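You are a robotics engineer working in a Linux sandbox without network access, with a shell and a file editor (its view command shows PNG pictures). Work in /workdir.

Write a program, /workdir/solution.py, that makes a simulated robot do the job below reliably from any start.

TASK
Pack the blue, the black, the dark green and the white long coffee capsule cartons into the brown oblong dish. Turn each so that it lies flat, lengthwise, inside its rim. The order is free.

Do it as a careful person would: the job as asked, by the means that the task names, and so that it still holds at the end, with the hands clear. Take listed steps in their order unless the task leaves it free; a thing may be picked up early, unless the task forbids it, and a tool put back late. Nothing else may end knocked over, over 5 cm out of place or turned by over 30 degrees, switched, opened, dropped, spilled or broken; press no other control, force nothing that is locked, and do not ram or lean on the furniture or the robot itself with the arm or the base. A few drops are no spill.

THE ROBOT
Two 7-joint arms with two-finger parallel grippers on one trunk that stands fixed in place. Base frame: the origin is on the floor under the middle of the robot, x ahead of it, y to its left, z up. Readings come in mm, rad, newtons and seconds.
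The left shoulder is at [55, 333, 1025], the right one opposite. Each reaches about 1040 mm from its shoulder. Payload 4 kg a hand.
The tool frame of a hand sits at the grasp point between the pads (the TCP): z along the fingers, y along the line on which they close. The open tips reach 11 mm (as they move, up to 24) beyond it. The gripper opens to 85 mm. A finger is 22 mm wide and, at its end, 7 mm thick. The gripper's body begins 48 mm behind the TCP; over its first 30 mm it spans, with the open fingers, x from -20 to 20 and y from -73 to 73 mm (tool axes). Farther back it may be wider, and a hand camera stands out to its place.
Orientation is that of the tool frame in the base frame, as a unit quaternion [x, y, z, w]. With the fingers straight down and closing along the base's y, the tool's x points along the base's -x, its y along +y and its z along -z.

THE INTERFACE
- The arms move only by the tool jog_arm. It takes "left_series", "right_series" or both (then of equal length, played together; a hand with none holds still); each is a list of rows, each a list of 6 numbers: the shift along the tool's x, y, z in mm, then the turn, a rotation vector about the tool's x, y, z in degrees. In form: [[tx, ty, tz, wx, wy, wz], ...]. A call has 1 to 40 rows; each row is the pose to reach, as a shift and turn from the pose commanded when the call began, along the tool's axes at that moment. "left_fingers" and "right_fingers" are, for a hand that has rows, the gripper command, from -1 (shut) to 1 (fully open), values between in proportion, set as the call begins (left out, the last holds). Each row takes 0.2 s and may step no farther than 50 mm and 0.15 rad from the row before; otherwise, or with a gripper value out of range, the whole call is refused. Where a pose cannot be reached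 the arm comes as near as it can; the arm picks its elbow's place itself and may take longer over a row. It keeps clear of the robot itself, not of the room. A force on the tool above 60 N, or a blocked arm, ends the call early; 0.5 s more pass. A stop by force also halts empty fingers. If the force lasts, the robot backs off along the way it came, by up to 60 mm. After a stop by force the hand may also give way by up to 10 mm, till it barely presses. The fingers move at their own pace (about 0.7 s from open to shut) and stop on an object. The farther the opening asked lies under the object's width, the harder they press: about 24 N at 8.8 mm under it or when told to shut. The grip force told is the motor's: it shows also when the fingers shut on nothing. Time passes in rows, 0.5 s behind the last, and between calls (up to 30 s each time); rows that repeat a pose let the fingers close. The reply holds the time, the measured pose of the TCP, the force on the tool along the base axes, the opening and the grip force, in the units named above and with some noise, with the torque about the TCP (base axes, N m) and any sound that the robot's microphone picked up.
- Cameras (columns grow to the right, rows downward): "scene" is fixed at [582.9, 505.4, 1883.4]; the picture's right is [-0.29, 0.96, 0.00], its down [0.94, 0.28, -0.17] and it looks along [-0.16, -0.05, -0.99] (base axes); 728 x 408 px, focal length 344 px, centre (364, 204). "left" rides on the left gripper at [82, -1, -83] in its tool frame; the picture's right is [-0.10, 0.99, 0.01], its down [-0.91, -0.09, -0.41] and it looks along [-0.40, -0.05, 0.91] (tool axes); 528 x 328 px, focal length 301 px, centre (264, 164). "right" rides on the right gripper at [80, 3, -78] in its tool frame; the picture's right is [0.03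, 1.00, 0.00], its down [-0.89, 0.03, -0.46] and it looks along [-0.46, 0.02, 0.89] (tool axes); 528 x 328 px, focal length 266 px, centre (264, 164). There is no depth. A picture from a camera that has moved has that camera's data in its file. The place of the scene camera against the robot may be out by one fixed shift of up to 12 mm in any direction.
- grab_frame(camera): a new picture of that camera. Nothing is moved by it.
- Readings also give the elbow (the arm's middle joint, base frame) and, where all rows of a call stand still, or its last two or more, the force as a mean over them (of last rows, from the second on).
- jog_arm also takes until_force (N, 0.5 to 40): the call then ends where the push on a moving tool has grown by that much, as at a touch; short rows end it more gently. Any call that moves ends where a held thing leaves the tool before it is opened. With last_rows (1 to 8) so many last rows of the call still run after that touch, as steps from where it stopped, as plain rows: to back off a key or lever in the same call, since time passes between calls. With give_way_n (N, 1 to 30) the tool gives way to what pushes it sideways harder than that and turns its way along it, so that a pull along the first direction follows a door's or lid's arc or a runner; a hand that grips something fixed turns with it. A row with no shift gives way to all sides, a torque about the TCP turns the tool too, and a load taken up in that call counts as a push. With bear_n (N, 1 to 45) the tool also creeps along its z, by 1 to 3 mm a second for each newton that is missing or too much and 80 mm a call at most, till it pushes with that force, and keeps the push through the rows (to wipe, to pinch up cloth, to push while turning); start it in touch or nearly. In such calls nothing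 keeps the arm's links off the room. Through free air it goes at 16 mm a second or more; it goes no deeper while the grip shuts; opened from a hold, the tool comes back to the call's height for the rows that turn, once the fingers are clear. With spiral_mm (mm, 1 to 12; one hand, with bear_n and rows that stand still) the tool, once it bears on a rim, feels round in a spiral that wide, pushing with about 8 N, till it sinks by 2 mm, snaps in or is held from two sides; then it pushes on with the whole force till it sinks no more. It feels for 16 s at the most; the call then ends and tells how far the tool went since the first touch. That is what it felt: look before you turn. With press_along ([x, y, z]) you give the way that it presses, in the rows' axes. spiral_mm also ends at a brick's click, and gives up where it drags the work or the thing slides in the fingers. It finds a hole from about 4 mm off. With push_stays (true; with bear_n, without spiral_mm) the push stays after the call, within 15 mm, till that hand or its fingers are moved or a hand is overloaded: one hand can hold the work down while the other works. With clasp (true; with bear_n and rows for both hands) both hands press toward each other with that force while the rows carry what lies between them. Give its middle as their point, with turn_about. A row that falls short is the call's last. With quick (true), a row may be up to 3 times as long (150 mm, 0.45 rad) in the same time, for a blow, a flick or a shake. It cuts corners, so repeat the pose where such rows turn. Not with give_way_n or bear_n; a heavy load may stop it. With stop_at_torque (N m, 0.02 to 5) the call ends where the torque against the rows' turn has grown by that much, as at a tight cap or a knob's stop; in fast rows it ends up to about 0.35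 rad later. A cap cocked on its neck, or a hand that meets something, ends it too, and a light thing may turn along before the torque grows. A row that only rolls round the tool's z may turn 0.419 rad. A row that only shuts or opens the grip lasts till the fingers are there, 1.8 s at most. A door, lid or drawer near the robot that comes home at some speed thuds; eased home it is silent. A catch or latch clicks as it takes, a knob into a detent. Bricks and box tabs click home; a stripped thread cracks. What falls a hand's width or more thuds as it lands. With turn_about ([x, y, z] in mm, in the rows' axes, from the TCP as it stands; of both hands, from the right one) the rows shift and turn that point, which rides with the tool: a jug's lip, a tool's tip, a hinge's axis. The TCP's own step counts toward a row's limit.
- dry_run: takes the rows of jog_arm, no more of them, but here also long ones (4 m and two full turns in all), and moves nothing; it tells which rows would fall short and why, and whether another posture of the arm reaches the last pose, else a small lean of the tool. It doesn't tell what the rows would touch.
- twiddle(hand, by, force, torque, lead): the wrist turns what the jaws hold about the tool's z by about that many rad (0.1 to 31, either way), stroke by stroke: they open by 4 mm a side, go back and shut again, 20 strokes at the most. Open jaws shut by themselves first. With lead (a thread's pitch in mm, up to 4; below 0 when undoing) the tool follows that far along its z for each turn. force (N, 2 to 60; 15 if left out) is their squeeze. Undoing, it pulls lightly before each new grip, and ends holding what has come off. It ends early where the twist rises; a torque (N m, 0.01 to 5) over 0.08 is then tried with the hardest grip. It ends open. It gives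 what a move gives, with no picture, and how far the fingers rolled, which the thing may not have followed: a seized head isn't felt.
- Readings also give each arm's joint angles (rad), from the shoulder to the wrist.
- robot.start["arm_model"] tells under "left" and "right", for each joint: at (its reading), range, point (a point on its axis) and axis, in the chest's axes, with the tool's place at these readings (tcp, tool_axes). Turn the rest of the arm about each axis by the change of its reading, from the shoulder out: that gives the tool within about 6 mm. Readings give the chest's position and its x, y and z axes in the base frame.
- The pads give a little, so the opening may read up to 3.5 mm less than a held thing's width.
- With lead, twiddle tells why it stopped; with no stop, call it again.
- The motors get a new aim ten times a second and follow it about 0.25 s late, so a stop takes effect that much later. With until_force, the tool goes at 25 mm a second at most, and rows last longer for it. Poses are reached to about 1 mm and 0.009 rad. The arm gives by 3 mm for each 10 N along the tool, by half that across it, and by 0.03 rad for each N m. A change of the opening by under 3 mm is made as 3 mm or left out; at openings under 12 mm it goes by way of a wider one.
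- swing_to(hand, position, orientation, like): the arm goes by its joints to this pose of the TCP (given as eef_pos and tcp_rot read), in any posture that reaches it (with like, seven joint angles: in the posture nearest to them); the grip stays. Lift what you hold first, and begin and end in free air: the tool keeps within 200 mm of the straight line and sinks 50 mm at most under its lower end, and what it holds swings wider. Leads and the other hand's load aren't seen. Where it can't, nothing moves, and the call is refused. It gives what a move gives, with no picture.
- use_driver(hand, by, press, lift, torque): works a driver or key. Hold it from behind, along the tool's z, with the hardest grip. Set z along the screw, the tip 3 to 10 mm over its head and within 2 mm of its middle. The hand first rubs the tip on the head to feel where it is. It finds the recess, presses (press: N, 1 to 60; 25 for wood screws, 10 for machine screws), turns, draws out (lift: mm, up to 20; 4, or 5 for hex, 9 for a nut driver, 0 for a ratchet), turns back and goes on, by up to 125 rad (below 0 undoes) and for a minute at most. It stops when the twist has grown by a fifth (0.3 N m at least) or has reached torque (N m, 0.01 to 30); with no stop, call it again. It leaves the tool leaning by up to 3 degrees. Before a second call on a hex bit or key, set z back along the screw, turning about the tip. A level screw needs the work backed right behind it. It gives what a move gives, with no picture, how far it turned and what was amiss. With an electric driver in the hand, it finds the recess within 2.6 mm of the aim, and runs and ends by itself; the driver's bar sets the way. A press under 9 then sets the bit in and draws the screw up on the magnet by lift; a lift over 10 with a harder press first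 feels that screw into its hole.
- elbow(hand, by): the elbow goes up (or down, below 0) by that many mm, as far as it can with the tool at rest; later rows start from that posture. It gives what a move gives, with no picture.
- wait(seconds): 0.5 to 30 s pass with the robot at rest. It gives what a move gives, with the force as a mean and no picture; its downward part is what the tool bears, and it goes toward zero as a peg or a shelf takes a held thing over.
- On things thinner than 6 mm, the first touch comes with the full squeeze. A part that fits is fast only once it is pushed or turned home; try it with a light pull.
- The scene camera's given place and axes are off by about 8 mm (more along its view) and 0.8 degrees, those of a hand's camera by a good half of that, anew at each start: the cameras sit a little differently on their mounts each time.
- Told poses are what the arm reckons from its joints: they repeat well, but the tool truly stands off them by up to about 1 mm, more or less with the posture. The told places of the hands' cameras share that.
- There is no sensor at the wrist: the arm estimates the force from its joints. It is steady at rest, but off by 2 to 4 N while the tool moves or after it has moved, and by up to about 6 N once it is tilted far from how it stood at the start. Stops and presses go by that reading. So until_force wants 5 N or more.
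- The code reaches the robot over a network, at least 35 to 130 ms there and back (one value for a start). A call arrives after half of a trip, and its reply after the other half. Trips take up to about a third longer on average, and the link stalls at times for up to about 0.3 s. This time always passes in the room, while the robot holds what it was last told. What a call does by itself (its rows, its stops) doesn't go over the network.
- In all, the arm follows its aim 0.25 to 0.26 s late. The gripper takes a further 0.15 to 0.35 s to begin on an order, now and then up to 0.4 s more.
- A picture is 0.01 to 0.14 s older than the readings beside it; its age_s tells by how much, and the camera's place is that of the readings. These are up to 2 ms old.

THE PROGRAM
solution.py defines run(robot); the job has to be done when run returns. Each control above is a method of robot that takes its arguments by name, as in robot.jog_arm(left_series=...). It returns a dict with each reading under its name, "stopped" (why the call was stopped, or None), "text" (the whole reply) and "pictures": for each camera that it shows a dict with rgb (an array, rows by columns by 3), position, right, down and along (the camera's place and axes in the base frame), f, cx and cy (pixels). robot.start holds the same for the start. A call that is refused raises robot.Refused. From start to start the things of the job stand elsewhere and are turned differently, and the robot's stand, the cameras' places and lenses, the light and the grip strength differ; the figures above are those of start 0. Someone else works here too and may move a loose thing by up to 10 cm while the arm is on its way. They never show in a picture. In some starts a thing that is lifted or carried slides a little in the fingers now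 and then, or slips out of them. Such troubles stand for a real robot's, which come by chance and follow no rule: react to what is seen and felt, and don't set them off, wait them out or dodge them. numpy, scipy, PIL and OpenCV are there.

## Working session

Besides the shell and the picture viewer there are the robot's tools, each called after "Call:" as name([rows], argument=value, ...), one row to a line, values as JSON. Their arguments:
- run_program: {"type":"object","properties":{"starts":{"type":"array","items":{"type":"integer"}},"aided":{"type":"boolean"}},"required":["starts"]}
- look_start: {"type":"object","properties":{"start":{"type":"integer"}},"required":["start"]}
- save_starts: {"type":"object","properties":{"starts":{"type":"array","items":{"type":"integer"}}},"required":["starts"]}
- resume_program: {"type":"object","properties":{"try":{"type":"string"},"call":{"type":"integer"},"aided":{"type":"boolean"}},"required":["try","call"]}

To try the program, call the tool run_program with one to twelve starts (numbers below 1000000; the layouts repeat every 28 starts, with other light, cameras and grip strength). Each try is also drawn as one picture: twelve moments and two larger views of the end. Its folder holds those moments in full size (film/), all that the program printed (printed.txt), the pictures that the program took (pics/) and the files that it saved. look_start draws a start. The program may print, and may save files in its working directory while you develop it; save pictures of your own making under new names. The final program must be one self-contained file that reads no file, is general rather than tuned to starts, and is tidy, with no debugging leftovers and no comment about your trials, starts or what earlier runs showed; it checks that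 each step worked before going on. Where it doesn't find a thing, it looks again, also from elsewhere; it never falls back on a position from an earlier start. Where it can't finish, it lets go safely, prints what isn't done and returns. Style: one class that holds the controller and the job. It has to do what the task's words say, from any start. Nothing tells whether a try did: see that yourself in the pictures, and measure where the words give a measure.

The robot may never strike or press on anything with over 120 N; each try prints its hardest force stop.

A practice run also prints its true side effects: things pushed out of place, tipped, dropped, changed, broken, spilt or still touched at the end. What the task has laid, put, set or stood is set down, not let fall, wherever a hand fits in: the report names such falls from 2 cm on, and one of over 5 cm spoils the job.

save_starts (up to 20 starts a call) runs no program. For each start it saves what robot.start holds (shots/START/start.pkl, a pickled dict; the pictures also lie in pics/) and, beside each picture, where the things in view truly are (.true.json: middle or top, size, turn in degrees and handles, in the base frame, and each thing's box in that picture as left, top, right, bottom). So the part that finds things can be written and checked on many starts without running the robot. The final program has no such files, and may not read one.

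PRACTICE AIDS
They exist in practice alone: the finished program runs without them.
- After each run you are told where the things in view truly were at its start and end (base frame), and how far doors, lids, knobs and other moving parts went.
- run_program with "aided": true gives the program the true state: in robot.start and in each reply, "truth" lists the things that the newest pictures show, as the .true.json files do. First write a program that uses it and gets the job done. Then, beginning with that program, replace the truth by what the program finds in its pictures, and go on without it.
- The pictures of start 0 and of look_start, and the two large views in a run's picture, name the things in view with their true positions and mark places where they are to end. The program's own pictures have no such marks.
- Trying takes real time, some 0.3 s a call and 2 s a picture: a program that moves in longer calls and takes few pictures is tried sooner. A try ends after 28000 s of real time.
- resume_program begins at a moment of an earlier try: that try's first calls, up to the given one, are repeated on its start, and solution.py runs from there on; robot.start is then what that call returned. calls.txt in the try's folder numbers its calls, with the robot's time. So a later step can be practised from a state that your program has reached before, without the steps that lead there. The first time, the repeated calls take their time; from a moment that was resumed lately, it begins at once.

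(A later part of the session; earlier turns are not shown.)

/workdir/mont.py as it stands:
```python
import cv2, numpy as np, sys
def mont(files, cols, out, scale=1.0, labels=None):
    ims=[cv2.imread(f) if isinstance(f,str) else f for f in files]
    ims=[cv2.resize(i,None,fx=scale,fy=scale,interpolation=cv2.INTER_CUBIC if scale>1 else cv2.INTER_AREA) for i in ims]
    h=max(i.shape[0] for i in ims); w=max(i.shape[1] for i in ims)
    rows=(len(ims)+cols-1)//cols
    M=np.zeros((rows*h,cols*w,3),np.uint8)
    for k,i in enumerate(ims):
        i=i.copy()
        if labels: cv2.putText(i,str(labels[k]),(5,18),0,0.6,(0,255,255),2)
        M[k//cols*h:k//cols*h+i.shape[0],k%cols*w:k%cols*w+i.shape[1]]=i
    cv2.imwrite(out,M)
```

View /workdir/v/m0.png

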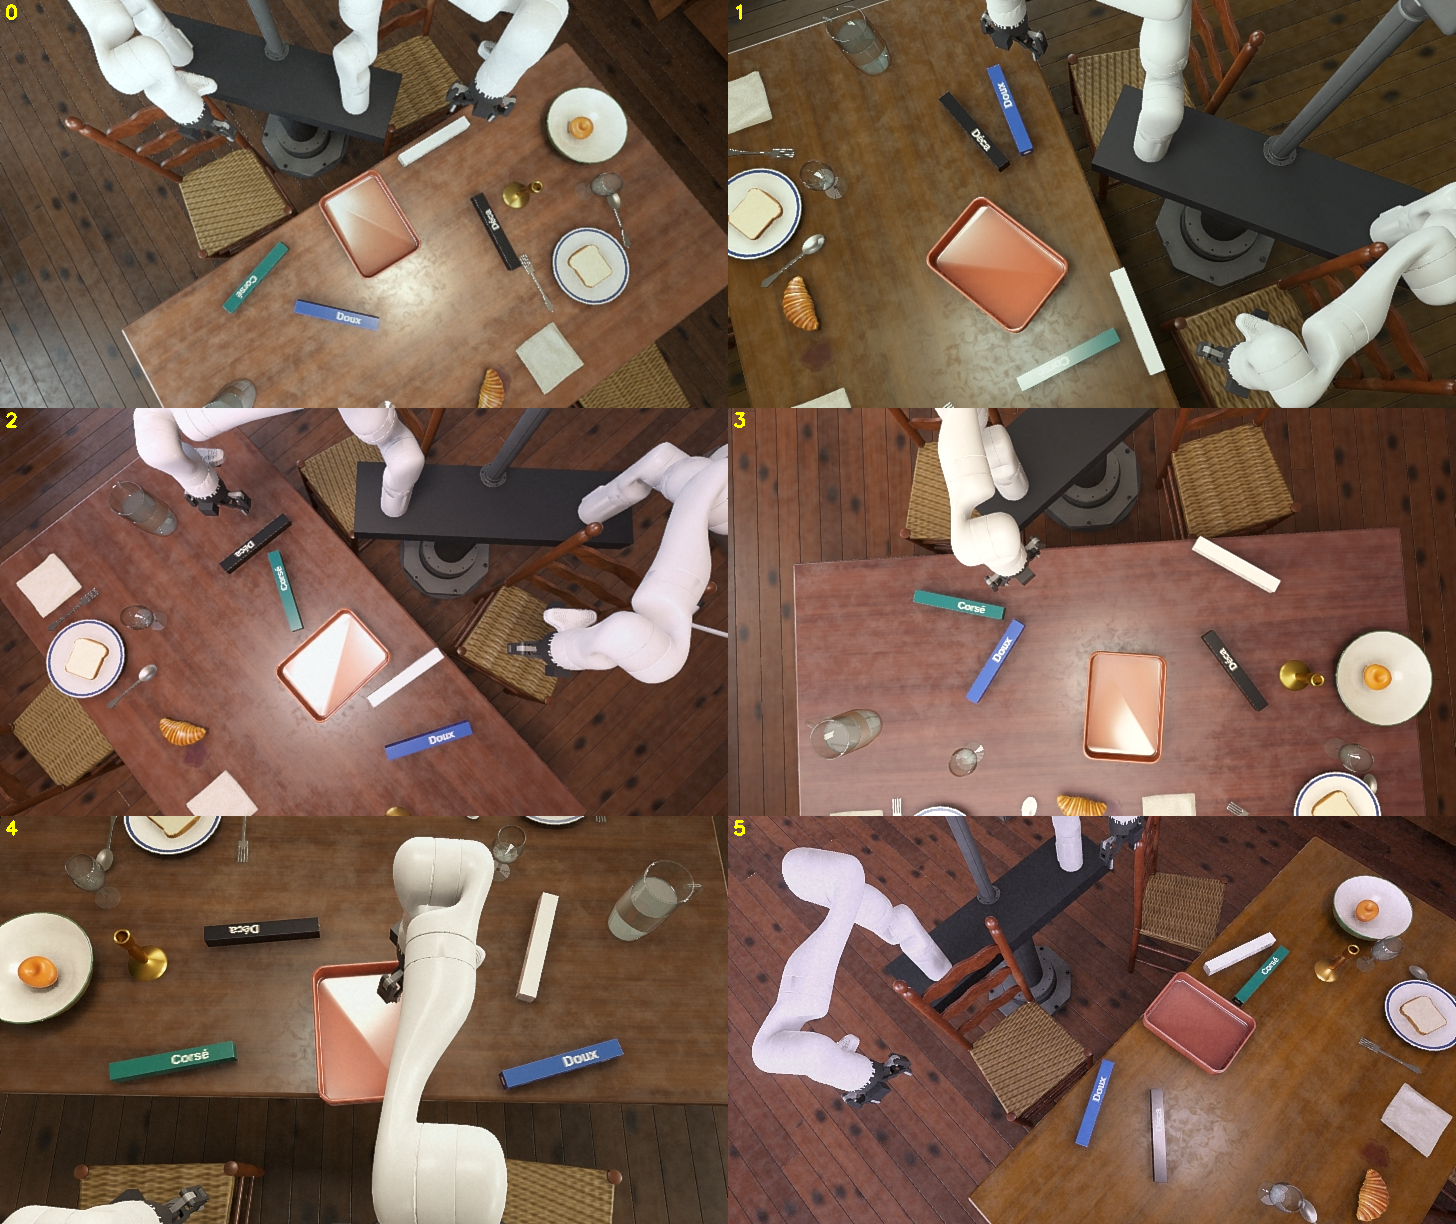

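View /workdir/v/m1.png

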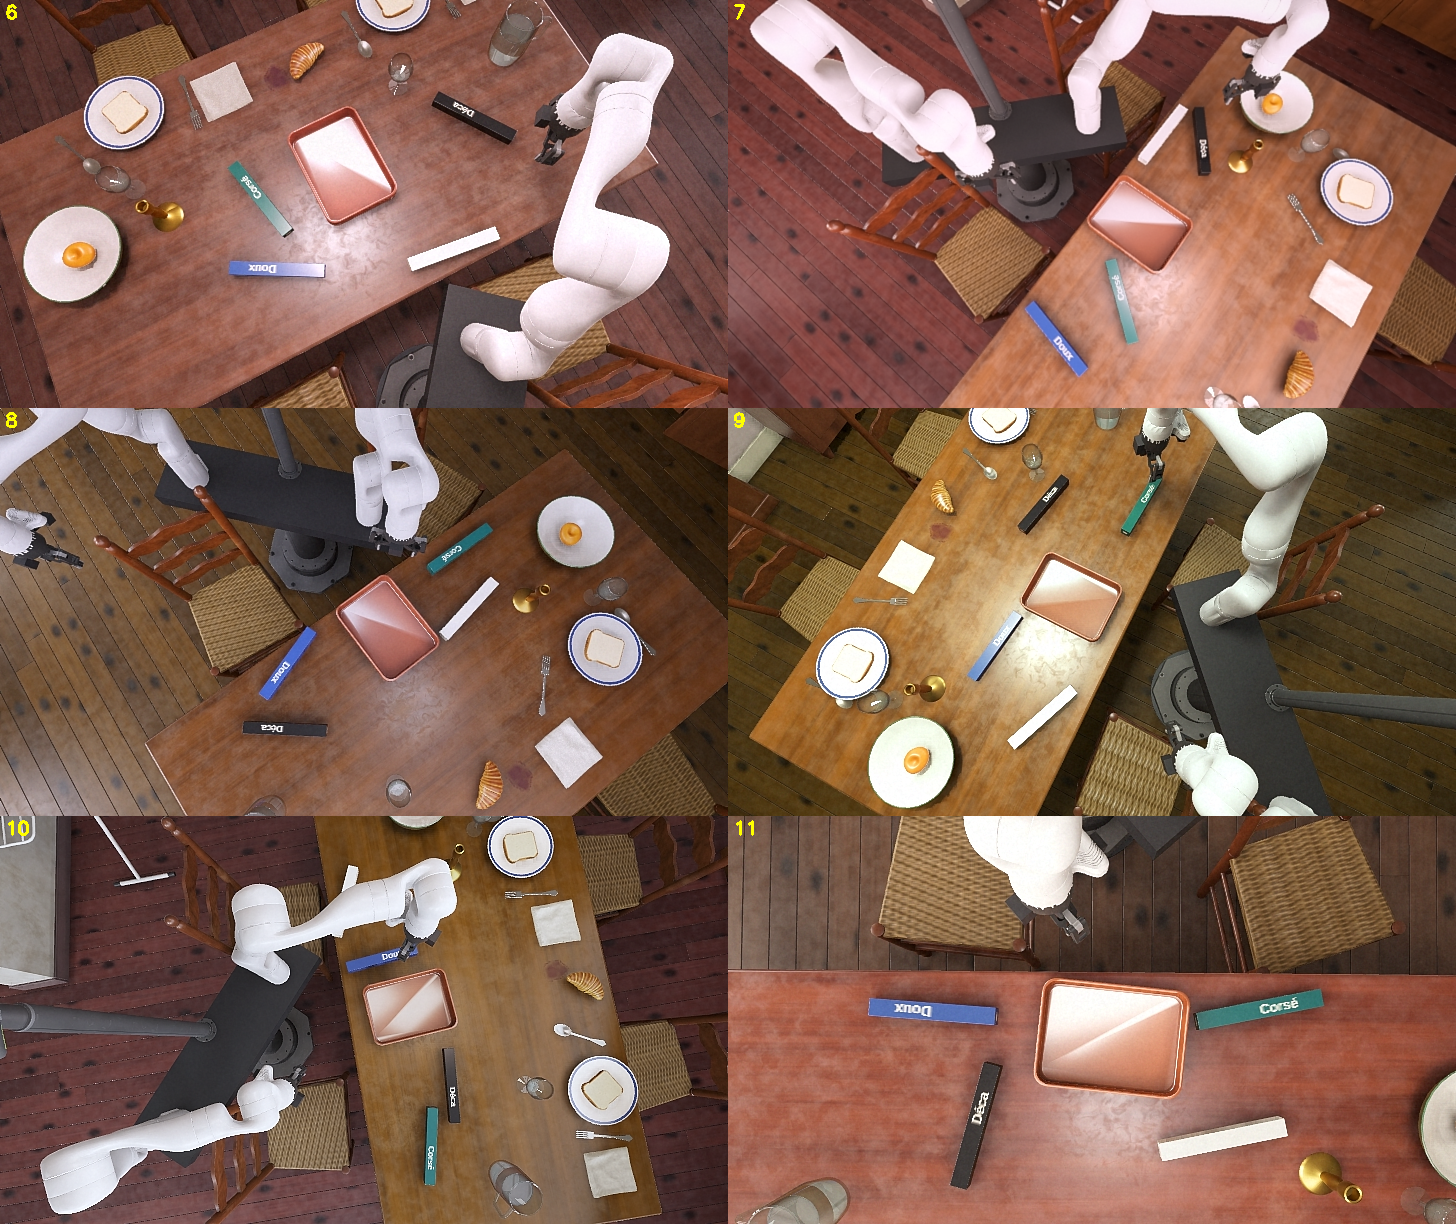

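View /workdir/v/m2.png

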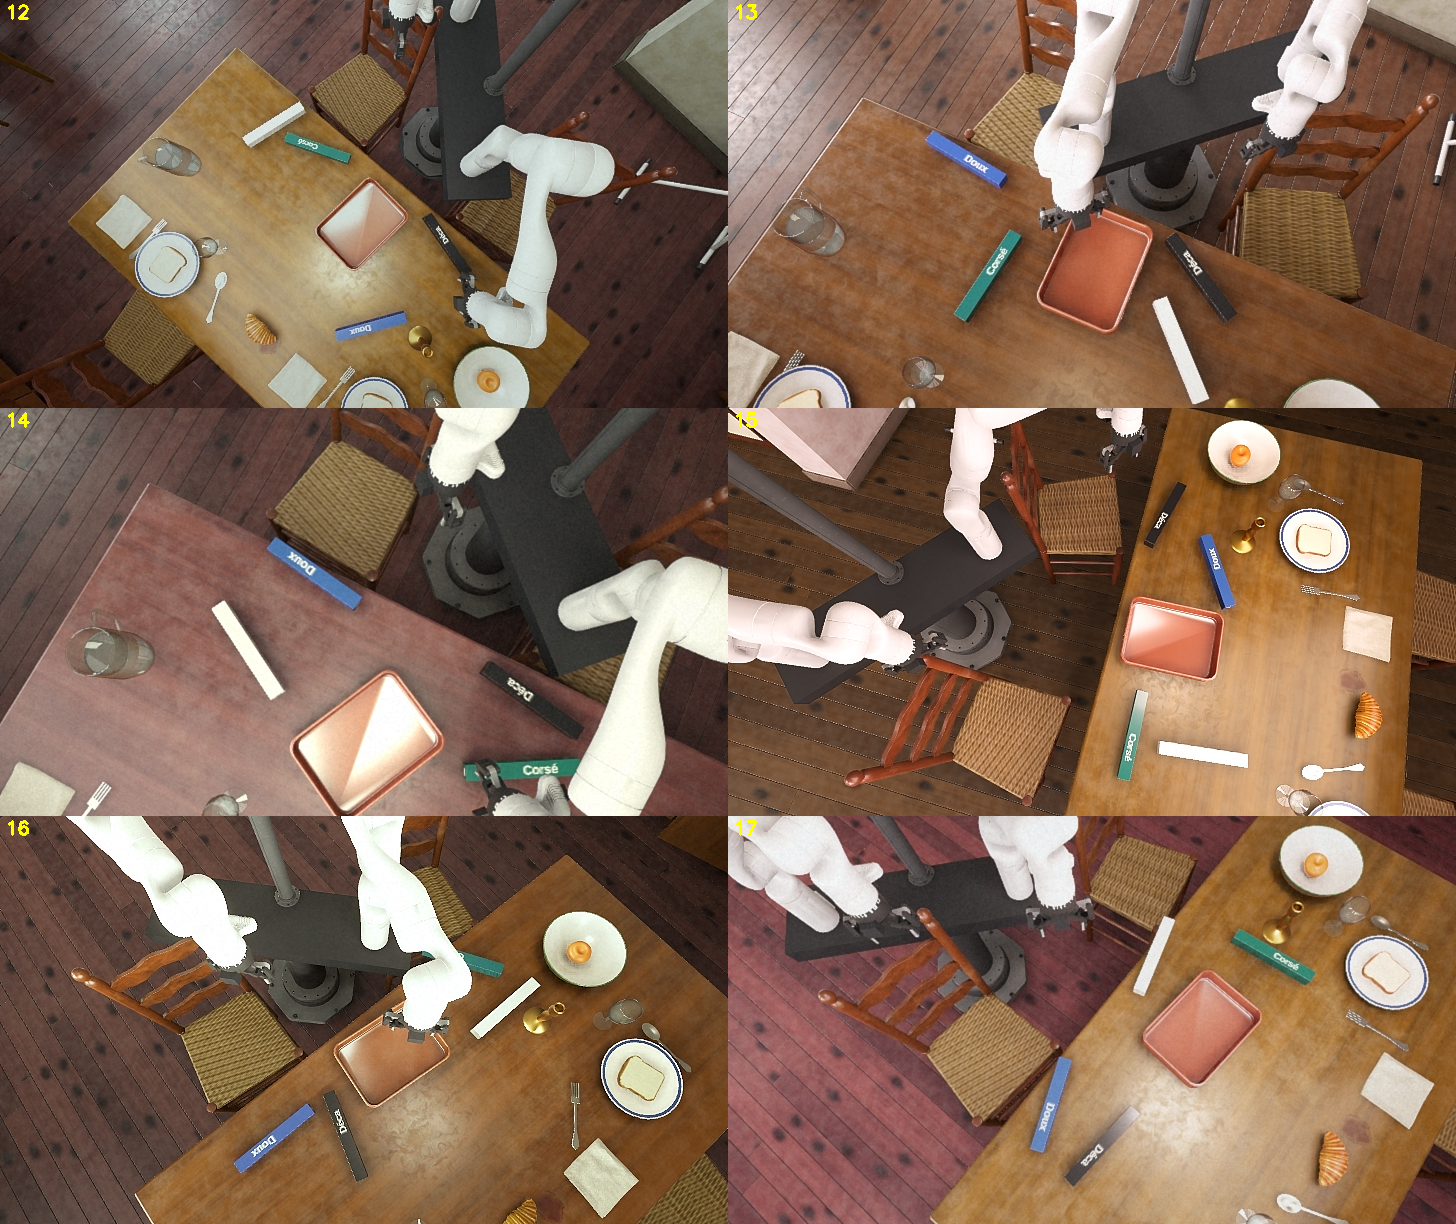

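Call:
save_starts(starts=[20,21,22,23,24,25,26,27,28,29,30,31,32,33,43,45,61,71,73,89])

```text
shots/20: start.pkl, pics/000_scene.true.json, pics/000_right.true.json, pics/000_left.true.json
shots/21: start.pkl, pics/000_scene.true.json, pics/000_right.true.json, pics/000_left.true.json
shots/22: start.pkl, pics/000_scene.true.json, pics/000_right.true.json, pics/000_left.true.json
shots/23: start.pkl, pics/000_scene.true.json, pics/000_right.true.json, pics/000_left.true.json
shots/24: start.pkl, pics/000_scene.true.json, pics/000_right.true.json, pics/000_left.true.json
shots/25: start.pkl, pics/000_scene.true.json, pics/000_right.true.json, pics/000_left.true.json
shots/26: start.pkl, pics/000_scene.true.json, pics/000_right.true.json, pics/000_left.true.json
shots/27: start.pkl, pics/000_scene.true.json, pics/000_right.true.json, pics/000_left.true.json
shots/28: start.pkl, pics/000_scene.true.json, pics/000_right.true.json, pics/000_left.true.json
shots/29: start.pkl, pics/000_scene.true.json, pics/000_right.true.json, pics/000_left.true.json
shots/30: start.pkl, pics/000_scene.true.json, pics/000_right.true.json, pics/000_left.true.json
shots/31: start.pkl, pics/000_scene.true.json, pics/000_right.true.json, pics/000_left.true.json
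shots/32: start.pkl, pics/000_scene.true.json, pics/000_right.true.json, pics/000_left.true.json
shots/33: start.pkl, pics/000_scene.true.json, pics/000_right.true.json, pics/000_left.true.json
shots/43: start.pkl, pics/000_scene.true.json, pics/000_right.true.json, pics/000_left.true.json
shots/45: start.pkl, pics/000_scene.true.json, pics/000_right.true.json, pics/000_left.true.json
shots/61: start.pkl, pics/000_scene.true.json, pics/000_right.true.json, pics/000_left.true.json
shots/71: start.pkl, pics/000_scene.true.json, pics/000_right.true.json, pics/000_left.true.json
shots/73: start.pkl, pics/000_scene.true.json, pics/000_right.true.json, pics/000_left.true.json
shots/89: start.pkl, pics/000_scene.true.json, pics/000_right.true.json, pics/000_left.true.json
```

```bash
cd /workdir; python3 -c "
from mont import *
r=list(range(20,28))
mont([f'shots/{k}/pics/000_scene.png' for k in r],2,f'v/m0.png',labels=r,scale=0.85)
r=[(1,'right'),(2,'right'),(4,'right'),(7,'left'),(8,'left'),(10,'left'),(11,'left'),(13,'right'),(14,'left')]
mont([f'shots/{k}/pics/000_{h}.png' for k,h in r],3,f'v/m1.png',labels=r)
import pickle,json,os
for k in sorted(map(int,os.listdir('shots')),key=lambda k:(k%28,k)):
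    s=pickle.load(open(f'shots/{k}/start.pkl','rb'))
    t=json.load(open(f'shots/{k}/pics/000_scene.true.json'))
    o=''
    for x in sorted(t['things'],key=lambda x:'top' not in x):
        if 'top' in x or 'coffee' in x['name']:
            c=np.array(x.get('centre',x.get('top')))
            o+=' | '
            for sy in (330,-330):
                d=c[:2]-[60,sy]; a=(x['yaw']+90-np.degrees(np.arctan2(d[1],d[0]))+90)%180-90
                o+='%4d/%3d '%(np.hypot(*d),a) if np.hypot(*d)<1080 else '   -     '
    print('%2d'%k,o,set(tuple(x['size']) for x in t['things'] if 'coffee' in x['name'])-{(36.,260.,36.)} or '')
"
```

```text
 0  |  441/ 24  921/-16  |  645/-19    -      |  677/-13  850/-63  |  720/ 82 1070/ 45  |  307/ 62  960/ 52  
28  |  441/ 24  921/-16  |  645/-19    -      |  677/-13  850/-63  |  720/ 82 1070/ 45  |  307/ 62  960/ 52  
 1  | 1009/-42  512/-77  |    -      474/-46  |  887/  5  599/-42  | 1048/-49  391/-54  |  701/-87  469/ 27  
29  | 1010/-42  512/-77  |    -      474/-46  |  886/  5  598/-42  | 1048/-49  391/-54  |  701/-87  469/ 27  
 2  |  990/ 11  566/-27  |    -      473/ 22  | 1044/-86  462/ 67  |  922/-34  761/-79  |  834/ -5  571/-57  
30  |  990/ 11  566/-27  |    -      473/ 22  | 1044/-86  462/ 67  |  922/-34  761/-79  |  834/ -5  571/-57  
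 3  |    -      729/-30  | 1006/ 27  846/-13  | 1026/-63  391/-79  |    -      525/-27  |  709/ 46  696/ -8  
31  |    -      729/-30  | 1006/ 27  846/-13  | 1026/-63  391/-79  |    -      525/-27  |  709/ 46  696/ -8  
 4  |  923/ 28  447/-13  |    -      764/ 66  |  781/-82  656/ 43  |    -      451/-36  |    -      680/  4  
32  |  923/ 28  447/-13  |    -      764/ 66  |  781/-82  656/ 43  |    -      451/-36  |    -      680/  4  
 5  |  813/ 19  916/-24  | 1073/-15  935/-53  |  838/ 85    -      |  948/-24  734/-68  |  737/ 63 1055/ 24  
33  |  813/ 19  916/-24  | 1073/-15  935/-53  |  838/ 85    -      |  949/-24  734/-68  |  737/ 63 1055/ 24  
61  |  813/ 19  916/-24  | 1073/-15  935/-53  |  838/ 85    -      |  949/-24  734/-68  |  737/ 63 1055/ 24  
89  |  813/ 19  916/-24  | 1073/-15  935/-53  |  838/ 85    -      |  949/-24  734/-68  |  737/ 63 1055/ 24  
 6  |    -      613/-10  |    -      639/ 61  |    -      720/-17  |  922/ 62  578/ 17  |  893/-64  253/-83  
 7  |  443/ 29  875/-17  |  425/-75 1064/-89  |  665/  5  934/-39  |  773/ 48  858/  1  |  285/ 67  927/ 50  
 8  |  432/ 29  906/-13  |  793/-72  971/ 65  |  346/ 61 1000/ 53  |  602/ -9  787/-63  |  490/-86    -      
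 9  |  962/ 19  500/-20  |    -      731/ 87  |    -      474/-60  | 1062/ 85  760/ 47  |  813/ 62  678/ 10  
10  |  508/ 30  937/-12  |  759/-52  995/ 85  |  838/-44  912/-88  |  394/  9  953/-23  |  361/ 31 1015/ 22  
11  |  576/-87    -      |  834/ 11    -      |  553/ 78    -      |  688/-52 1012/ 87  |  788/-89    -      
12  |  495/ 16  984/-20  |  331/ 54  973/ 39  |  610/-13  840/-64  |  726/-41    -      |  794/ 45  910/  0  
13  |  888/ 20  416/-23  |  748/ 61  518/  1  |    -      517/  1  | 1039/-50  380/-47  |  940/ 45  659/  0  
14  |  614/  6  987/-34  |  258/ 87  841/ 49  |  410/-61  995/-89  |  663/-27  693/-85  |  817/-61  935/ 74  
15  |  707/ 15    -      |  634/ 51    -      |  797/-52 1058/ 88  |  794/-68    -      |  976/ 35    -      
43  |  707/ 15    -      |  634/ 51    -      |  797/-52 1058/ 88  |  794/-68    -      |  976/ 35    -      
71  |  707/ 15    -      |  634/ 51    -      |  797/-52 1058/ 88  |  794/-68    -      |  976/ 35    -      
16  |  412/-63  864/ 69  |  655/ 30  933/-14  |  302/  0  958/ -6  |  718/-26  835/-76  |  488/ 72    -      
17  |  760/ 87    -      |  880/-62    -      |  851/-15    -      |  737/-26  994/-68  |  519/-80    -      
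45  |  760/ 87    -      |  880/-62    -      |  851/-15    -      |  737/-26  994/-68  |  519/-80    -      
73  |  760/ 87    -      |  880/-62    -      |  851/-15    -      |  737/-26  994/-68  |  519/-80    -      
18  |  470/ 31  903/-13  |  692/-23  899/-70  |  469/ 73 1058/ 49  |  701/-30  743/-84  |  284/-74  941/-80  
19  |    -      663/-76  |  934/ 76  649/ 31  |  989/-44  329/-46  |    -      623/ 70  |  832/-88  492/ 39  
20  |  788/  8    -      |  689/-84    -      |  721/-22    -      |  734/ 30 1028/ -9  |  958/ 58    -      
21  |  429/ 25  917/-15  |  899/-31    -      |  475/ 41    -      |  419/-24 1029/-47  |  781/-36 1037/-76  
22  |  581/-73    -      |  362/ 43 1018/ 37  |  804/-89    -      |  652/-38    -      |  632/  7  857/-41  
23  |  621/ 23    -      |  614/-79  857/ 50  |  734/-43 1059/-81  |  561/-19    -      |  273/-75  870/ 71  
24  |  826/-66  562/ 60  |    -      527/-83  | 1036/-75  657/ 66  |    -      732/  1  |  931/-51  883/ 85  
25  |  879/ 25  390/-18  |    -      599/ 66  |  958/ 59  676/ 15  |  977/-80  332/ 85  |  749/ 50  641/ -5  
26  |  716/ 32    -      |  864/-17    -      |  740/-24  987/-66  |  680/-11    -      |  461/ 88 1045/ 62  
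27  |  664/  9    -      |  895/ 34    -      |  866/-26    -      |  720/-17  965/-60  |  584/ 24    -      
```

View /workdir/v/m0.png

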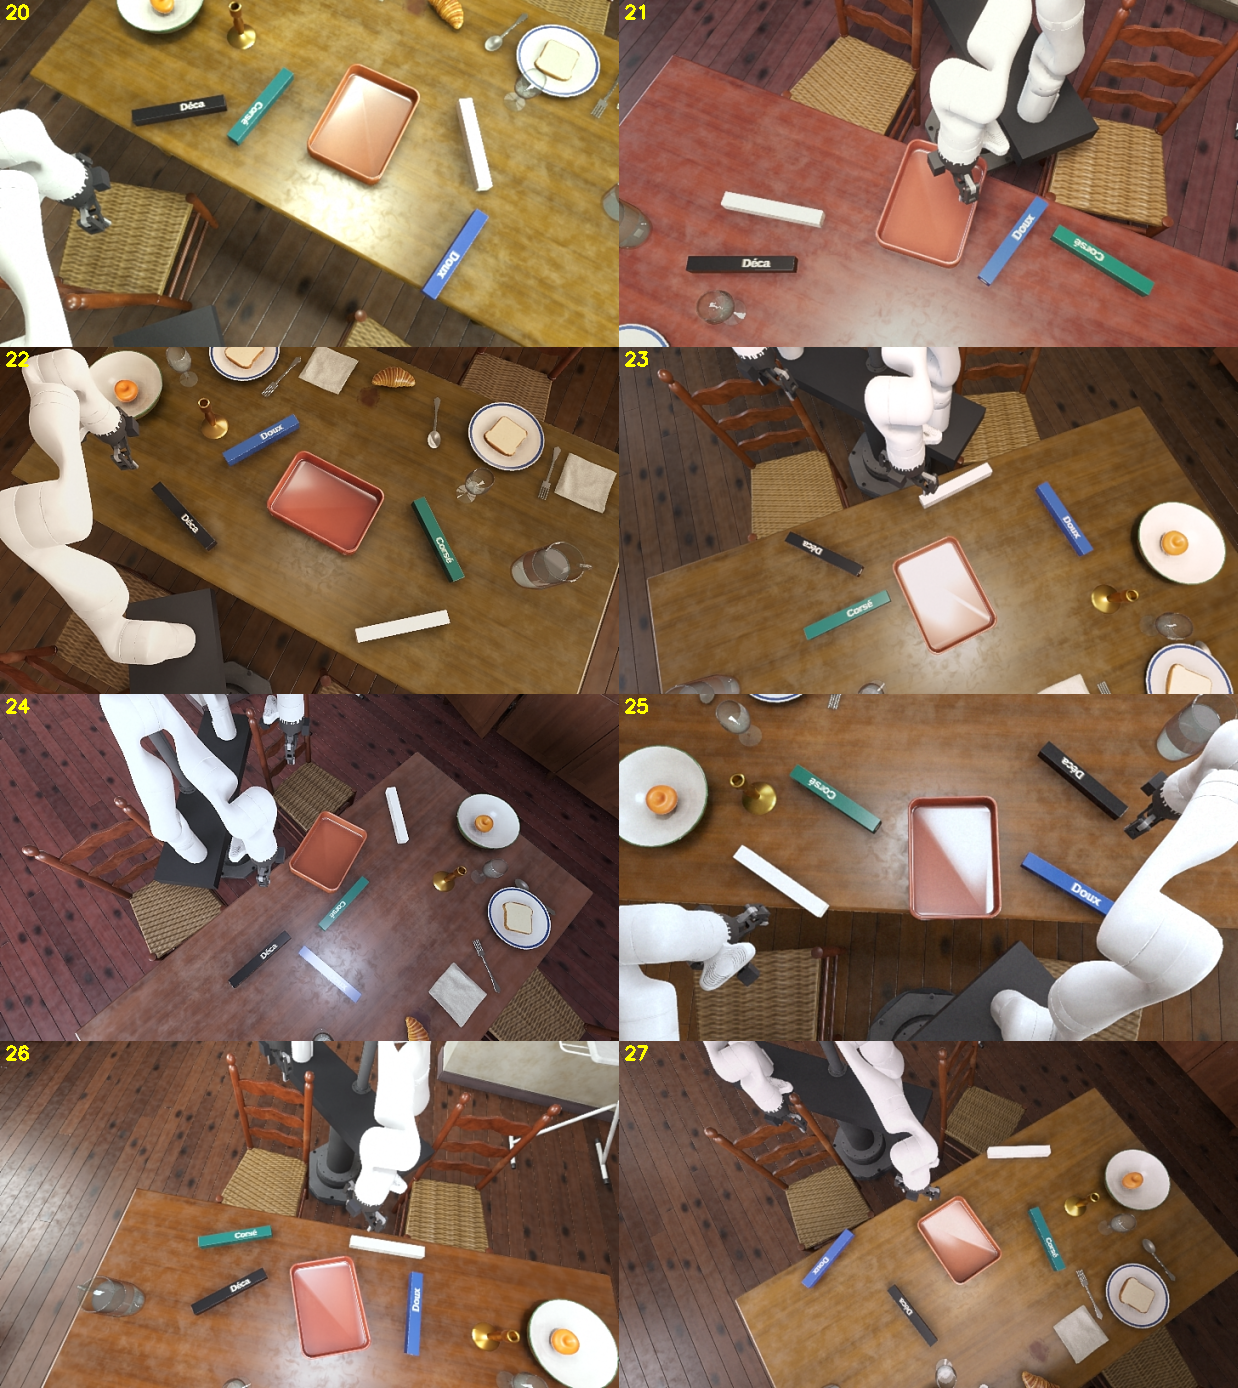

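View /workdir/v/m1.png

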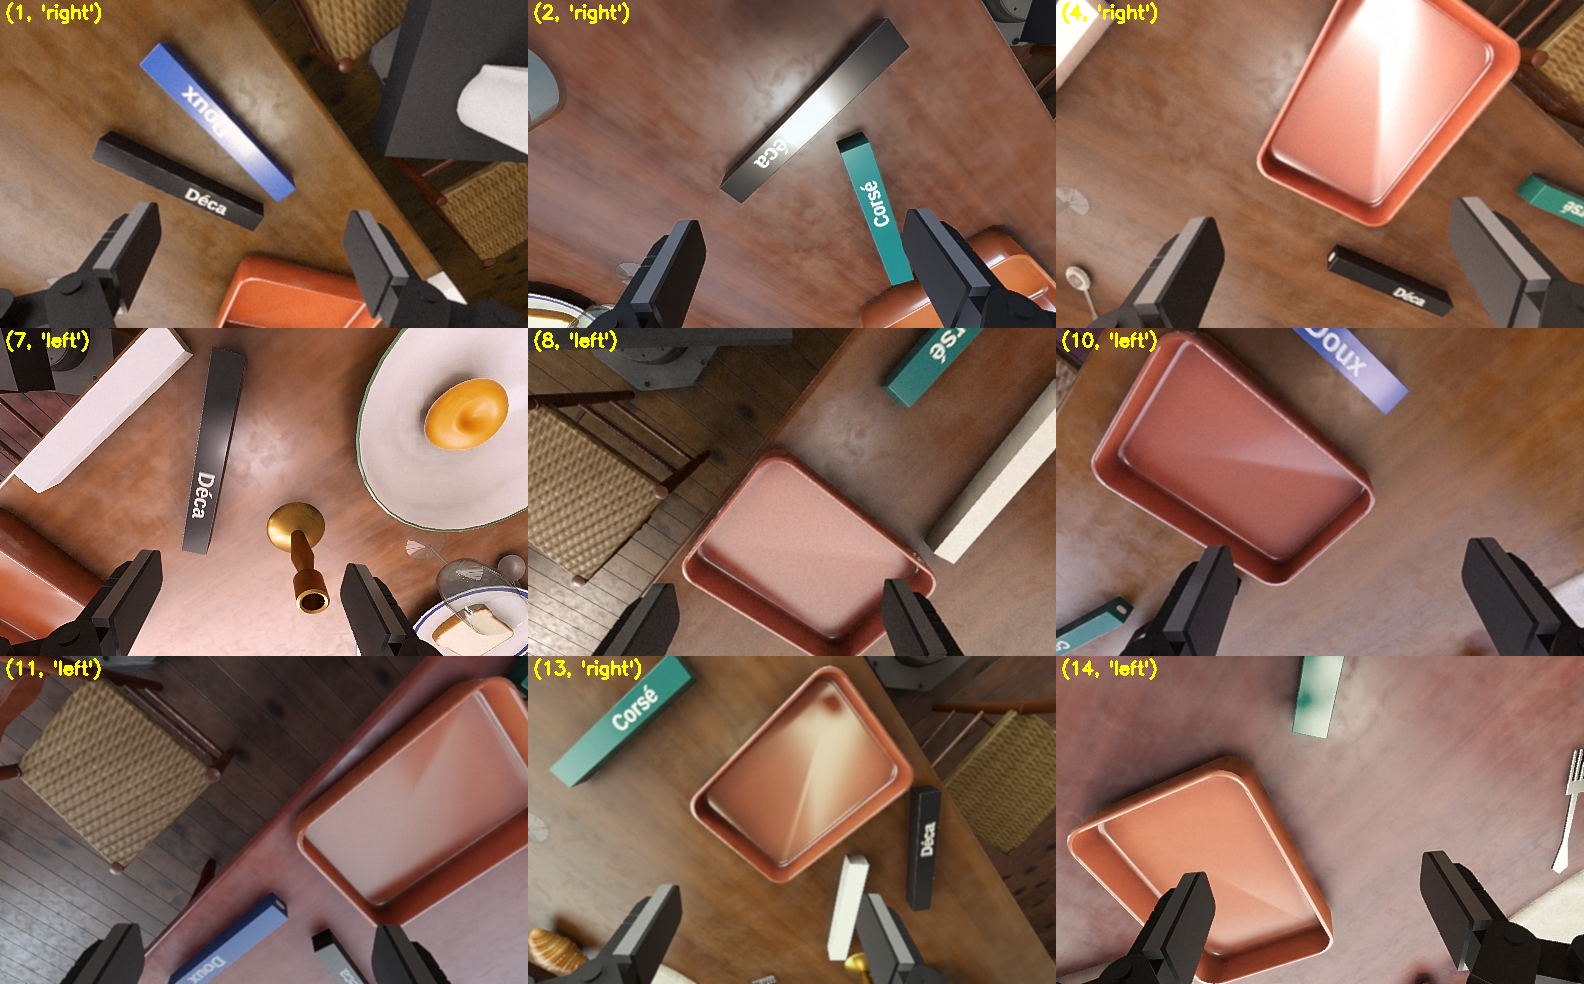

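```bash
cd /workdir; cat > base.py <<'E'
import numpy as np, pickle, time
from scipy.spatial.transform import Rotation as Rot
def pose(R,p):
    T=np.eye(4); T[:3,:3]=R; T[:3,3]=p; return T
def rot(ax,a): return Rot.from_euler(ax,a,degrees=True).as_matrix()
def down(yaw): # tool x along yaw
    return rot('z',yaw)@np.diag([1.,-1,-1])
class B:
    def __init__(s,robot): s.robot=robot; s.r=robot.start; s.log=[]
    def T(s,h): return pose(Rot.from_quat(s.r[h+'_tcp_rot']).as_matrix(),s.r[h+'_eef_pos'])
    def rows(s,h,G,step=40,hold=0):
        D=np.linalg.inv(s.T(h))@G; w=Rot.from_matrix(D[:3,:3]).as_rotvec()
        n=int(max(np.linalg.norm(D[:3,3])/step,np.linalg.norm(w)/0.13))+1
        rows=[[float(v) for v in np.r_[D[:3,3],np.degrees(w)]*(k+1)/n] for k in range(n)]
        return rows+[rows[-1]]*hold
    def go(s,h,G,step=40,hold=0,**kw):
        t=time.time()
        s.r=s.robot.jog_arm(**{h+'_series':s.rows(h,G,step,hold)},**kw)
        E=np.linalg.inv(G)@s.T(h)
        print('go',h,G[:3,3].round(1),'err',(s.T(h)[:3,3]-G[:3,3]).round(1),np.degrees(Rot.from_matrix(E[:3,:3]).as_rotvec()).round(2),s.r['stopped'],'F',s.r[h+'_force'],'w',s.r[h+'_width'],s.r[h+'_grasp_force'],'q',s.r[h+'_joint angles'],'t',s.r['time'],list(s.r['pictures']),round(time.time()-t,1))
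    def grip(s,h,w):
        s.r=s.robot.jog_arm(**{h+'_series':[[0]*6],h+'_fingers':w/42.5-1})
        print('grip',w,s.r[h+'_width'],s.r[h+'_grasp_force'],s.r[h+'_force'],s.r['stopped'],s.r['time'])
    def pic(s,c):
        r=s.robot.grab_frame(camera=c); s.log.append(dict(cam=c,pic=r['pictures'][c],r={k:v for k,v in s.r.items() if k!='pictures'},truth=r.get('truth')))
        pickle.dump(s.log,open('log.pkl','wb')); return r
E
cat base.py > solution.py; cat >> solution.py <<'E'
def run(robot):
    b=B(robot); h='left'
    print(robot.start['truth'])
    b.go(h,pose(down(180),[420,500,1060])); print(b.r['text']); print(b.r.keys())
    r=b.pic(h); print(r['text']); print(r.keys())
    print(robot.dry_run(left_series=b.rows(h,pose(down(180),[900,500,800]),200)))
    print(robot.dry_run(left_series=b.rows(h,pose(down(180),[600,500,900]),200)))
    for yaw,z in ((227,1000),(137,980),(47,1000)):
        b.go(h,pose(down(yaw),[469,496,z])); b.pic(h)
    # look at the left hand with the right camera
    b.go(h,pose(down(90),[560,350,960]))
    b.go('right',pose(down(180),[520,50,1150]))
    Rr=rot('x',60)@down(90)
    b.go('right',pose(down(90),[560,50,1100]))
    b.go('right',pose(Rr,[560,170,1020]))
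    b.pic('right'); b.pic('scene')
    b.grip(h,40); b.pic('right'); b.pic(h)
    b.go(h,pose(down(180),[560,350,960])); b.pic('right')
    b.go('right',pose(down(90),[560,0,1100]))
    b.go('right',pose(down(90),[500,-150,1200]))
    # blue carton
    b.grip(h,70)
    b.go(h,pose(down(94),[766,475,980])); b.pic(h)
    b.go(h,pose(down(94),[766,475,860])); b.pic(h)
    b.go(h,pose(down(94),[766,475,794]),20); b.pic(h)
    for w in (42,38,34,30,26): b.grip(h,w)
    b.pic(h)
    b.go(h,pose(down(94),[766,475,890]),20,3); b.pic(h); print(b.r['text'])
    c=np.array([469,496,0])+73*np.array([np.cos(np.radians(137)),np.sin(np.radians(137)),0])
    b.go(h,pose(down(47),c+[0,0,880]),30); b.pic(h); b.pic('scene')
    b.go(h,pose(down(47),c+[0,0,795]),10,until_force=6); b.pic(h);print(b.r['text'])
    b.grip(h,41); b.pic(h)
    b.go(h,pose(down(47),c+[0,0,980]),20); b.pic(h); b.pic('scene')
E
```

```text
(no output)
```

Call:
run_program(starts=[0], aided=true)

```text
start 0: the program ran to its end; ended at 60 s after 48 calls; force stops 0; side effects: none; picture: runs/003_start0/film.png
truly, at the start (base frame, mm): coffee capsule box middle [378.0, 892.0, 776.0], turned 131.0 degrees; gratin dish top [469.0, 496.0, 764.0], turned 137.0 degrees; coffee capsule box middle [725.0, 200.0, 776.0], turned -115.0 degrees; coffee capsule box middle [766.0, 475.0, 776.0], turned 4.0 degrees; coffee capsule box middle [139.0, 627.0, 776.0], turned -132.0 degrees; candlestick middle [238.0, 940.0, 828.0], turned 89.0 degrees
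truly, at the end (base frame, mm): coffee capsule box middle [378.0, 892.0, 776.0], turned 131.0 degrees; gratin dish top [467.0, 498.0, 764.0], turned 137.0 degrees; coffee capsule box middle [725.0, 200.0, 776.0], turned -115.0 degrees; coffee capsule box middle [414.0, 547.0, 782.0], turned -43.0 degrees; coffee capsule box middle [139.0, 627.0, 776.0], turned -132.0 degrees; gratin dish middle [467.0, 498.0, 785.0], turned 137.0 degrees
, 0.003, 0.002]
left_force: [0.2, 1.1, -2.0]
left_wrist_torque: [-0.05, 0.14, -0.23]
left_width: 34.0
left_grasp_force: 20.7
left_joint angles: [-0.192, 1.325, 0.564, 0.031, -0.559, 1.784, -1.431]
left_elbow: [460.1, 413.9, 1124.1]
left hand out of reach, approached as far as the arm can: row 5 (row 5: joint 4 at its end (1 is at the shoulder); short by 10.0 mm and 0.0 rad)
right_eef_pos: [500.3, -149.8, 1200.1]
right_tcp_rot: [0.705, 0.709, -0.001, 0.002]
right_force: [-1.9, 0.4, 0.0]
right_wrist_torque: [-0.04, -0.17, -0.02]
right_width: 85.2
right_grasp_force: 0.1
right_joint angles: [0.447, 0.438, 0.124, 0.796, -0.052, 1.909, 1.223]
right_elbow: [223.9, -258.0, 1405.0]
left joints allow a turn about the tool's z of: [4.363, -1.571]
chest position: [0.0, -0.1, 1024.8]
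chest axes: [[1.0, 0.0, 0.0], [0.0, 1.0, 0.0], [0.0, 0.0, 1.0]]
go left [415.6 545.8 880. ] err [-0.7 -1.   0.5] [-0.09  0.21 -0.03] None F [-0.4, 1.4, -1.1] w 34.0 20.0 q [-0.237, 0.468, 0.431, 1.88, -0.257, 0.845, -0.021] t 51.3 [] 9.8
go left [415.6 545.8 795. ] err [-0.1  0.1  5.3] [ 0.    0.   -0.03] stopped in row 9 (left hand): the force on the tool changed by as much as was asked; the commanded pose now lies on the row's line, as far along as the tool got F [-1.6, 0.1, -0.4] w 34.0 20.1 q [-0.302, 0.621, 0.353, 1.951, -0.347, 0.628, 0.056] t 55.7 [] 12.1
time: 55.7
left_eef_pos: [415.5, 545.9, 800.3]
left_tcp_rot: [0.917, 0.399, 0.0, 0.0]
left_force: [-1.6, 0.1, -0.4]
left_wrist_torque: [-0.01, -0.19, 0.07]
left_width: 34.0
left_grasp_force: 20.1
left_joint angles: [-0.302, 0.621, 0.353, 1.951, -0.347, 0.628, 0.056]
left_elbow: [293.9, 408.9, 1366.0]
right_eef_pos: [500.3, -149.8, 1200.2]
right_tcp_rot: [0.705, 0.709, -0.001, 0.002]
right_force: [-2.3, 0.0, -0.9]
right_wrist_torque: [-0.01, -0.26, 0.07]
right_width: 85.2
right_grasp_force: 0.0
right_joint angles: [0.447, 0.438, 0.122, 0.796, -0.052, 1.909, 1.223]
right_elbow: [223.9, -258.0, 1405.0]
left joints allow a turn about the tool's z of: [4.363, -3.84]
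chest position: [0.0, -0.1, 1024.8]
chest axes: [[1.0, 0.0, 0.0], [0.0, 1.0, 0.0], [0.0, 0.0, 1.0]]
stopped in row 9 (left hand): the force on the tool changed by as much as was asked; the commanded pose now lies on the row's line, as far along as the tool got
grip 41 40.4 0.1 [1.8, -1.9, 0.2] None 57.0
go left [415.6 545.8 980. ] err [-1.3  1.   0.2] [ 0.2  -0.16 -0.18] None F [-0.3, 0.3, -1.7] w 41.2 0.1 q [-0.204, 0.333, 0.466, 1.705, -0.159, 1.145, -0.108] t 59.5 [] 5.1
```

```bash
cd /workdir; ls -R runs/003_start0 | tr '\n' ' '; grep -E "^(go|grip|\{|\[|dict)" runs/003_start0/printed.txt | cut -c1-700; head -8 runs/003_start0/calls.txt | cut -c1-200; python3 -c "
from mont import *
import pickle
L=pickle.load(open('runs/003_start0/log.pkl','rb'))
ims=[l['pic']['rgb'][...,::-1] for l in L if l['cam']!='scene']
mont(ims[:9],3,'v/m0.png',labels=range(9)); mont(ims[9:],3,'v/m1.png',labels=range(9,30))
"
```

```text
runs/003_start0: calls.txt film film.png log.pkl pics printed.txt solution.py  runs/003_start0/film: 00_0s.png 01_6s.png 02_13s.png 03_20s.png 04_23s.png 05_30s.png 06_42s.png 07_48s.png 08_52s.png 09_57s.png 10_60s.png 11_60s.png  runs/003_start0/pics: 000_left.json 000_left.png 000_right.json 000_right.png 000_scene.json 000_scene.png 002_left.json 002_left.png 007_left.json 007_left.png 009_left.json 009_left.png 012_left.json 012_left.png 018_right.json 018_right.png 019_scene.json 019_scene.png 021_right.json 021_right.png 022_left.json 022_left.png 024_right.json 024_right.png 031_left.json 031_left.png 033_left.json 033_left.png 035_left.json 035_left.png 042_left.json 042_left.png 045_left.json 045_left.png 047_left.json 047_left.png 048_scene.json 048_scene.png 050_left.json 050_left.png 053_left.json 053_left.png 055_left.json 055_left.png 056_scene.json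 056_scene.png [{'name': 'coffee capsule box', 'centre': [378.0, 892.0, 776.0], 'size': [36.0, 260.0, 36.0], 'yaw': 131.0, 'tilt': 0, 'foot_top_z': [758.0, 794.0]}, {'name': 'gratin dish', 'top': [469.0, 496.0, 764.0], 'size': [208.0, 288.0], 'yaw': 137.0}, {'name': 'coffee capsule box', 'centre': [725.0, 200.0, 776.0], 'size': [36.0, 260.0, 36.0], 'yaw': -115.0, 'tilt': 0, 'foot_top_z': [758.0, 794.0]}, {'name': 'coffee capsule box', 'centre': [766.0, 475.0, 776.0], 'size': [36.0, 260.0, 36.0], 'yaw': 4.0, 'tilt': 0, 'foot_top_z': [758.0, 794.0]}, {'name': 'coffee capsule box', 'centre': [139.0, 627.0, 776.0], 'size': [36.0, 260.0, 36.0], 'yaw': -132.0, 'tilt': 0, 'foot_top_z': [758.0, 794.0]}, {'name': '
go left [ 420.  500. 1060.] err [0.1 1.  0.1] [ 0.  0. -0.] None F [-0.4, -0.1, 0.8] w 85.2 0.0 q [-0.459, 0.218, -0.016, 1.562, 0.003, 1.36, -2.698] t 2.9 [] 5.6
dict_keys(['stopped', 'text', 'time', 'left_eef_pos', 'left_tcp_rot', 'left_force', 'left_wrist_torque', 'left_width', 'left_grasp_force', 'left_joint angles', 'left_elbow', 'right_eef_pos', 'right_tcp_rot', 'right_force', 'right_wrist_torque', 'right_width', 'right_grasp_force', 'right_joint angles', 'right_elbow', "left joints allow a turn about the tool's z of", 'chest position', 'chest axes', 'truth', 'pictures'])
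dict_keys(['stopped', 'text', 'taken', 'truth', 'pictures'])
{'stopped': None, 'text': 'left hand would fall short: row 3 (row 3: joint 4 at its end (1 is at the shoulder); short by 160.0 mm and 0.0 rad; no clear posture reaches the last pose from here)', 'left hand would fall short': 'row 3 (row 3: joint 4 at its end (1 is at the shoulder); short by 160.0 mm and 0.0 rad; no clear posture reaches the last pose from here)', 'truth': [{'name': 'coffee capsule box', 'centre': [378.0, 892.0, 776.0], 'size': [36.0, 260.0, 36.0], 'yaw': 131.0, 'tilt': 0, 'foot_top_z': [758.0, 794.0]}, {'name': 'gratin dish', 'top': [469.0, 496.0, 764.0], 'size': [208.0, 288.0], 'yaw': 137.0}, {'name': 'coffee capsule box', 'centre': [725.0, 200.0, 776.0], 'size': [36.0, 260
{'stopped': None, 'text': 'every row is in reach', 'every row is in reach': '', 'truth': [{'name': 'coffee capsule box', 'centre': [378.0, 892.0, 776.0], 'size': [36.0, 260.0, 36.0], 'yaw': 131.0, 'tilt': 0, 'foot_top_z': [758.0, 794.0]}, {'name': 'gratin dish', 'top': [469.0, 496.0, 764.0], 'size': [208.0, 288.0], 'yaw': 137.0}, {'name': 'coffee capsule box', 'centre': [725.0, 200.0, 776.0], 'size': [36.0, 260.0, 36.0], 'yaw': -115.0, 'tilt': 0, 'foot_top_z': [758.0, 794.0]}, {'name': 'coffee capsule box', 'centre': [766.0, 475.0, 776.0], 'size': [36.0, 260.0, 36.0], 'yaw': 4.0, 'tilt': 0, 'foot_top_z': [758.0, 794.0]}, {'name': 'coffee capsule box', 'centre': [139.0, 627.0, 776.0], 'size':
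go left [ 469.  496. 1000.] err [ 0.4 -0.4  0.3] [0.21 0.09 0.33] None F [-2.8, -0.9, 1.1] w 85.2 0.1 q [0.36, 0.553, 1.199, 1.595, -0.529, 1.36, -3.051] t 5.5 [] 4.4
go left [469. 496. 980.] err [ 0.3 -1.4  0.1] [ 0.19  0.17 -0.44] None F [-1.6, 0.5, 0.7] w 85.2 0.1 q [0.161, 0.445, 0.801, 1.63, -0.335, 1.213, -1.688] t 9.6 [] 7.8
go left [ 469.  496. 1000.] err [-0.1  0.1  0.7] [0.06 0.15 0.33] None F [-0.5, 1.1, -1.4] w 85.2 0.1 q [-0.082, 0.365, 0.429, 1.585, -0.155, 1.223, -0.274] t 12.8 [] 6.6
go left [560. 350. 960.] err [ 0.3  0.2 -0.7] [ 0.    0.32 -0.16] None F [-2.0, 0.8, 0.8] w 85.2 0.1 q [0.284, 0.553, 0.531, 1.456, -0.283, 1.208, -1.293] t 14.7 [] 3.6
go right [ 520.   50. 1150.] err [-7.  -1.3 -5.4] [-0.11  0.   -0.  ] None F [-0.7, 2.1, -1.2] w 85.2 0.0 q [0.702, 0.834, 0.059, 0.25, -0.051, 2.056, 2.457] t 16.6 [] 3.9
go right [ 560.   50. 1100.] err [-3.   0.2  1. ] [-0.08  0.24 -5.19] None F [-1.6, -0.9, 0.5] w 85.2 0.0 q [0.658, 0.97, 0.134, 0.105, -0.127, 2.063, 1.019] t 19.8 [] 6.0
go right [ 560.  170. 1020.] err [ 1.  -0.5  0.6] [-0.18 -0.09 -0.01] None F [-2.9, 1.3, -0.2] w 85.2 0.0 q [0.18, 0.789, -0.468, 1.367, -0.942, 0.745, 1.759] t 22.4 [] 5.0
grip 40 40.4 0.1 [-2.1, 0.6, 0.9] None 24.0
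go left [560. 350. 960.] err [-0.2  0.  -0.2] [-0.   -0.11 -0.  ] None F [-0.2, 1.0, 0.9] w 40.4 0.2 q [0.485, 0.637, 0.911, 1.466, -0.513, 1.288, -2.669] t 27.4 [] 5.9
go right [ 560.    0. 1100.] err [ 0.3 -0.2  1.1] [-0.32  0.16  0.16] None F [-1.6, 1.9, 0.9] w 85.2 0.2 q [0.602, 0.773, 0.08, 0.524, -0.058, 1.84, 1.007] t 29.9 [] 4.5
go right [ 500. -150. 1200.] err [ 0.  -0.3  0.3] [-0.08 -0.08 -0.32] None F [-0.2, 0.9, -1.0] w 85.2 0.1 q [0.445, 0.436, 0.124, 0.798, -0.052, 1.908, 1.225] t 31.6 [] 3.7
grip 70 70.4 0.0 [-1.6, 1.3, 0.1] None 33.0
go left [766. 475. 980.] err [-29.9 -17.2  -3.6] [ -0.24  -0.09 -12.26] None F [-1.8, 0.6, -0.3] w 70.4 0.1 q [-0.175, 1.182, 0.583, 0.044, -0.574, 1.92, -1.655] t 36.1 [] 5.7
go left [766. 475. 860.] err [-0.9 -0.2  0.1] [ 0.08 -0.08  0.11] None F [-1.0, 1.7, 0.8] w 70.4 0.0 q [-0.183, 1.335, 0.586, 0.079, -0.579, 1.742, -1.412] t 38.0 [] 3.0
go left [766. 475. 794.] err [ 0.7 -0.5 -0.6] [ 0.08 -0.08  0.11] None F [-1.6, 0.1, 1.8] w 70.4 0.1 q [-0.124, 1.333, 0.576, 0.335, -0.562, 1.527, -1.335] t 39.5 [] 2.3
grip 42 42.4 0.1 [-1.2, 0.4, 1.5] None 41.0
grip 38 38.4 0.0 [-1.2, 0.6, 1.5] None 42.0
grip 34 35.6 3.4 [-1.1, 0.6, 1.6] None 43.2
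grip 30 35.2 12.7 [-1.2, 0.6, 1.7] None 44.4
grip 26 34.0 20.1 [-1.3, 0.5, 1.8] None 45.4
go left [766. 475. 890.] err [ -1.3  -1.3 -10. ] [-0.41  0.07  0.03] None F [0.2, 1.1, -2.0] w 34.0 20.7 q [-0.192, 1.325, 0.564, 0.031, -0.559, 1.784, -1.431] t 47.6 [] 6.3
go left [415.6 545.8 880. ] err [-0.7 -1.   0.5] [-0.09  0.21 -0.03] None F [-0.4, 1.4, -1.1] w 34.0 20.0 q [-0.237, 0.468, 0.431, 1.88, -0.257, 0.845, -0.021] t 51.3 [] 9.8
go left [415.6 545.8 795. ] err [-0.1  0.1  5.3] [ 0.    0.   -0.03] stopped in row 9 (left hand): the force on the tool changed by as much as was asked; the commanded pose now lies on the row's line, as far along as the tool got F [-1.6, 0.1, -0.4] w 34.0 20.1 q [-0.302, 0.621, 0.353, 1.951, -0.347, 0.628, 0.056] t 55.7 [] 12.1
grip 41 40.4 0.1 [1.8, -1.9, 0.2] None 57.0
go left [415.6 545.8 980. ] err [-1.3  1.   0.2] [ 0.2  -0.16 -0.18] None F [-0.3, 0.3, -1.7] w 41.2 0.1 q [-0.204, 0.333, 0.466, 1.705, -0.159, 1.145, -0.108] t 59.5 [] 5.1
1 2.9 s jog_arm
2 3.0 s grab_frame
3 3.1 s dry_run
4 3.2 s dry_run
5 5.5 s jog_arm
6 5.6 s grab_frame
7 9.6 s jog_arm
8 9.7 s grab_frame
```

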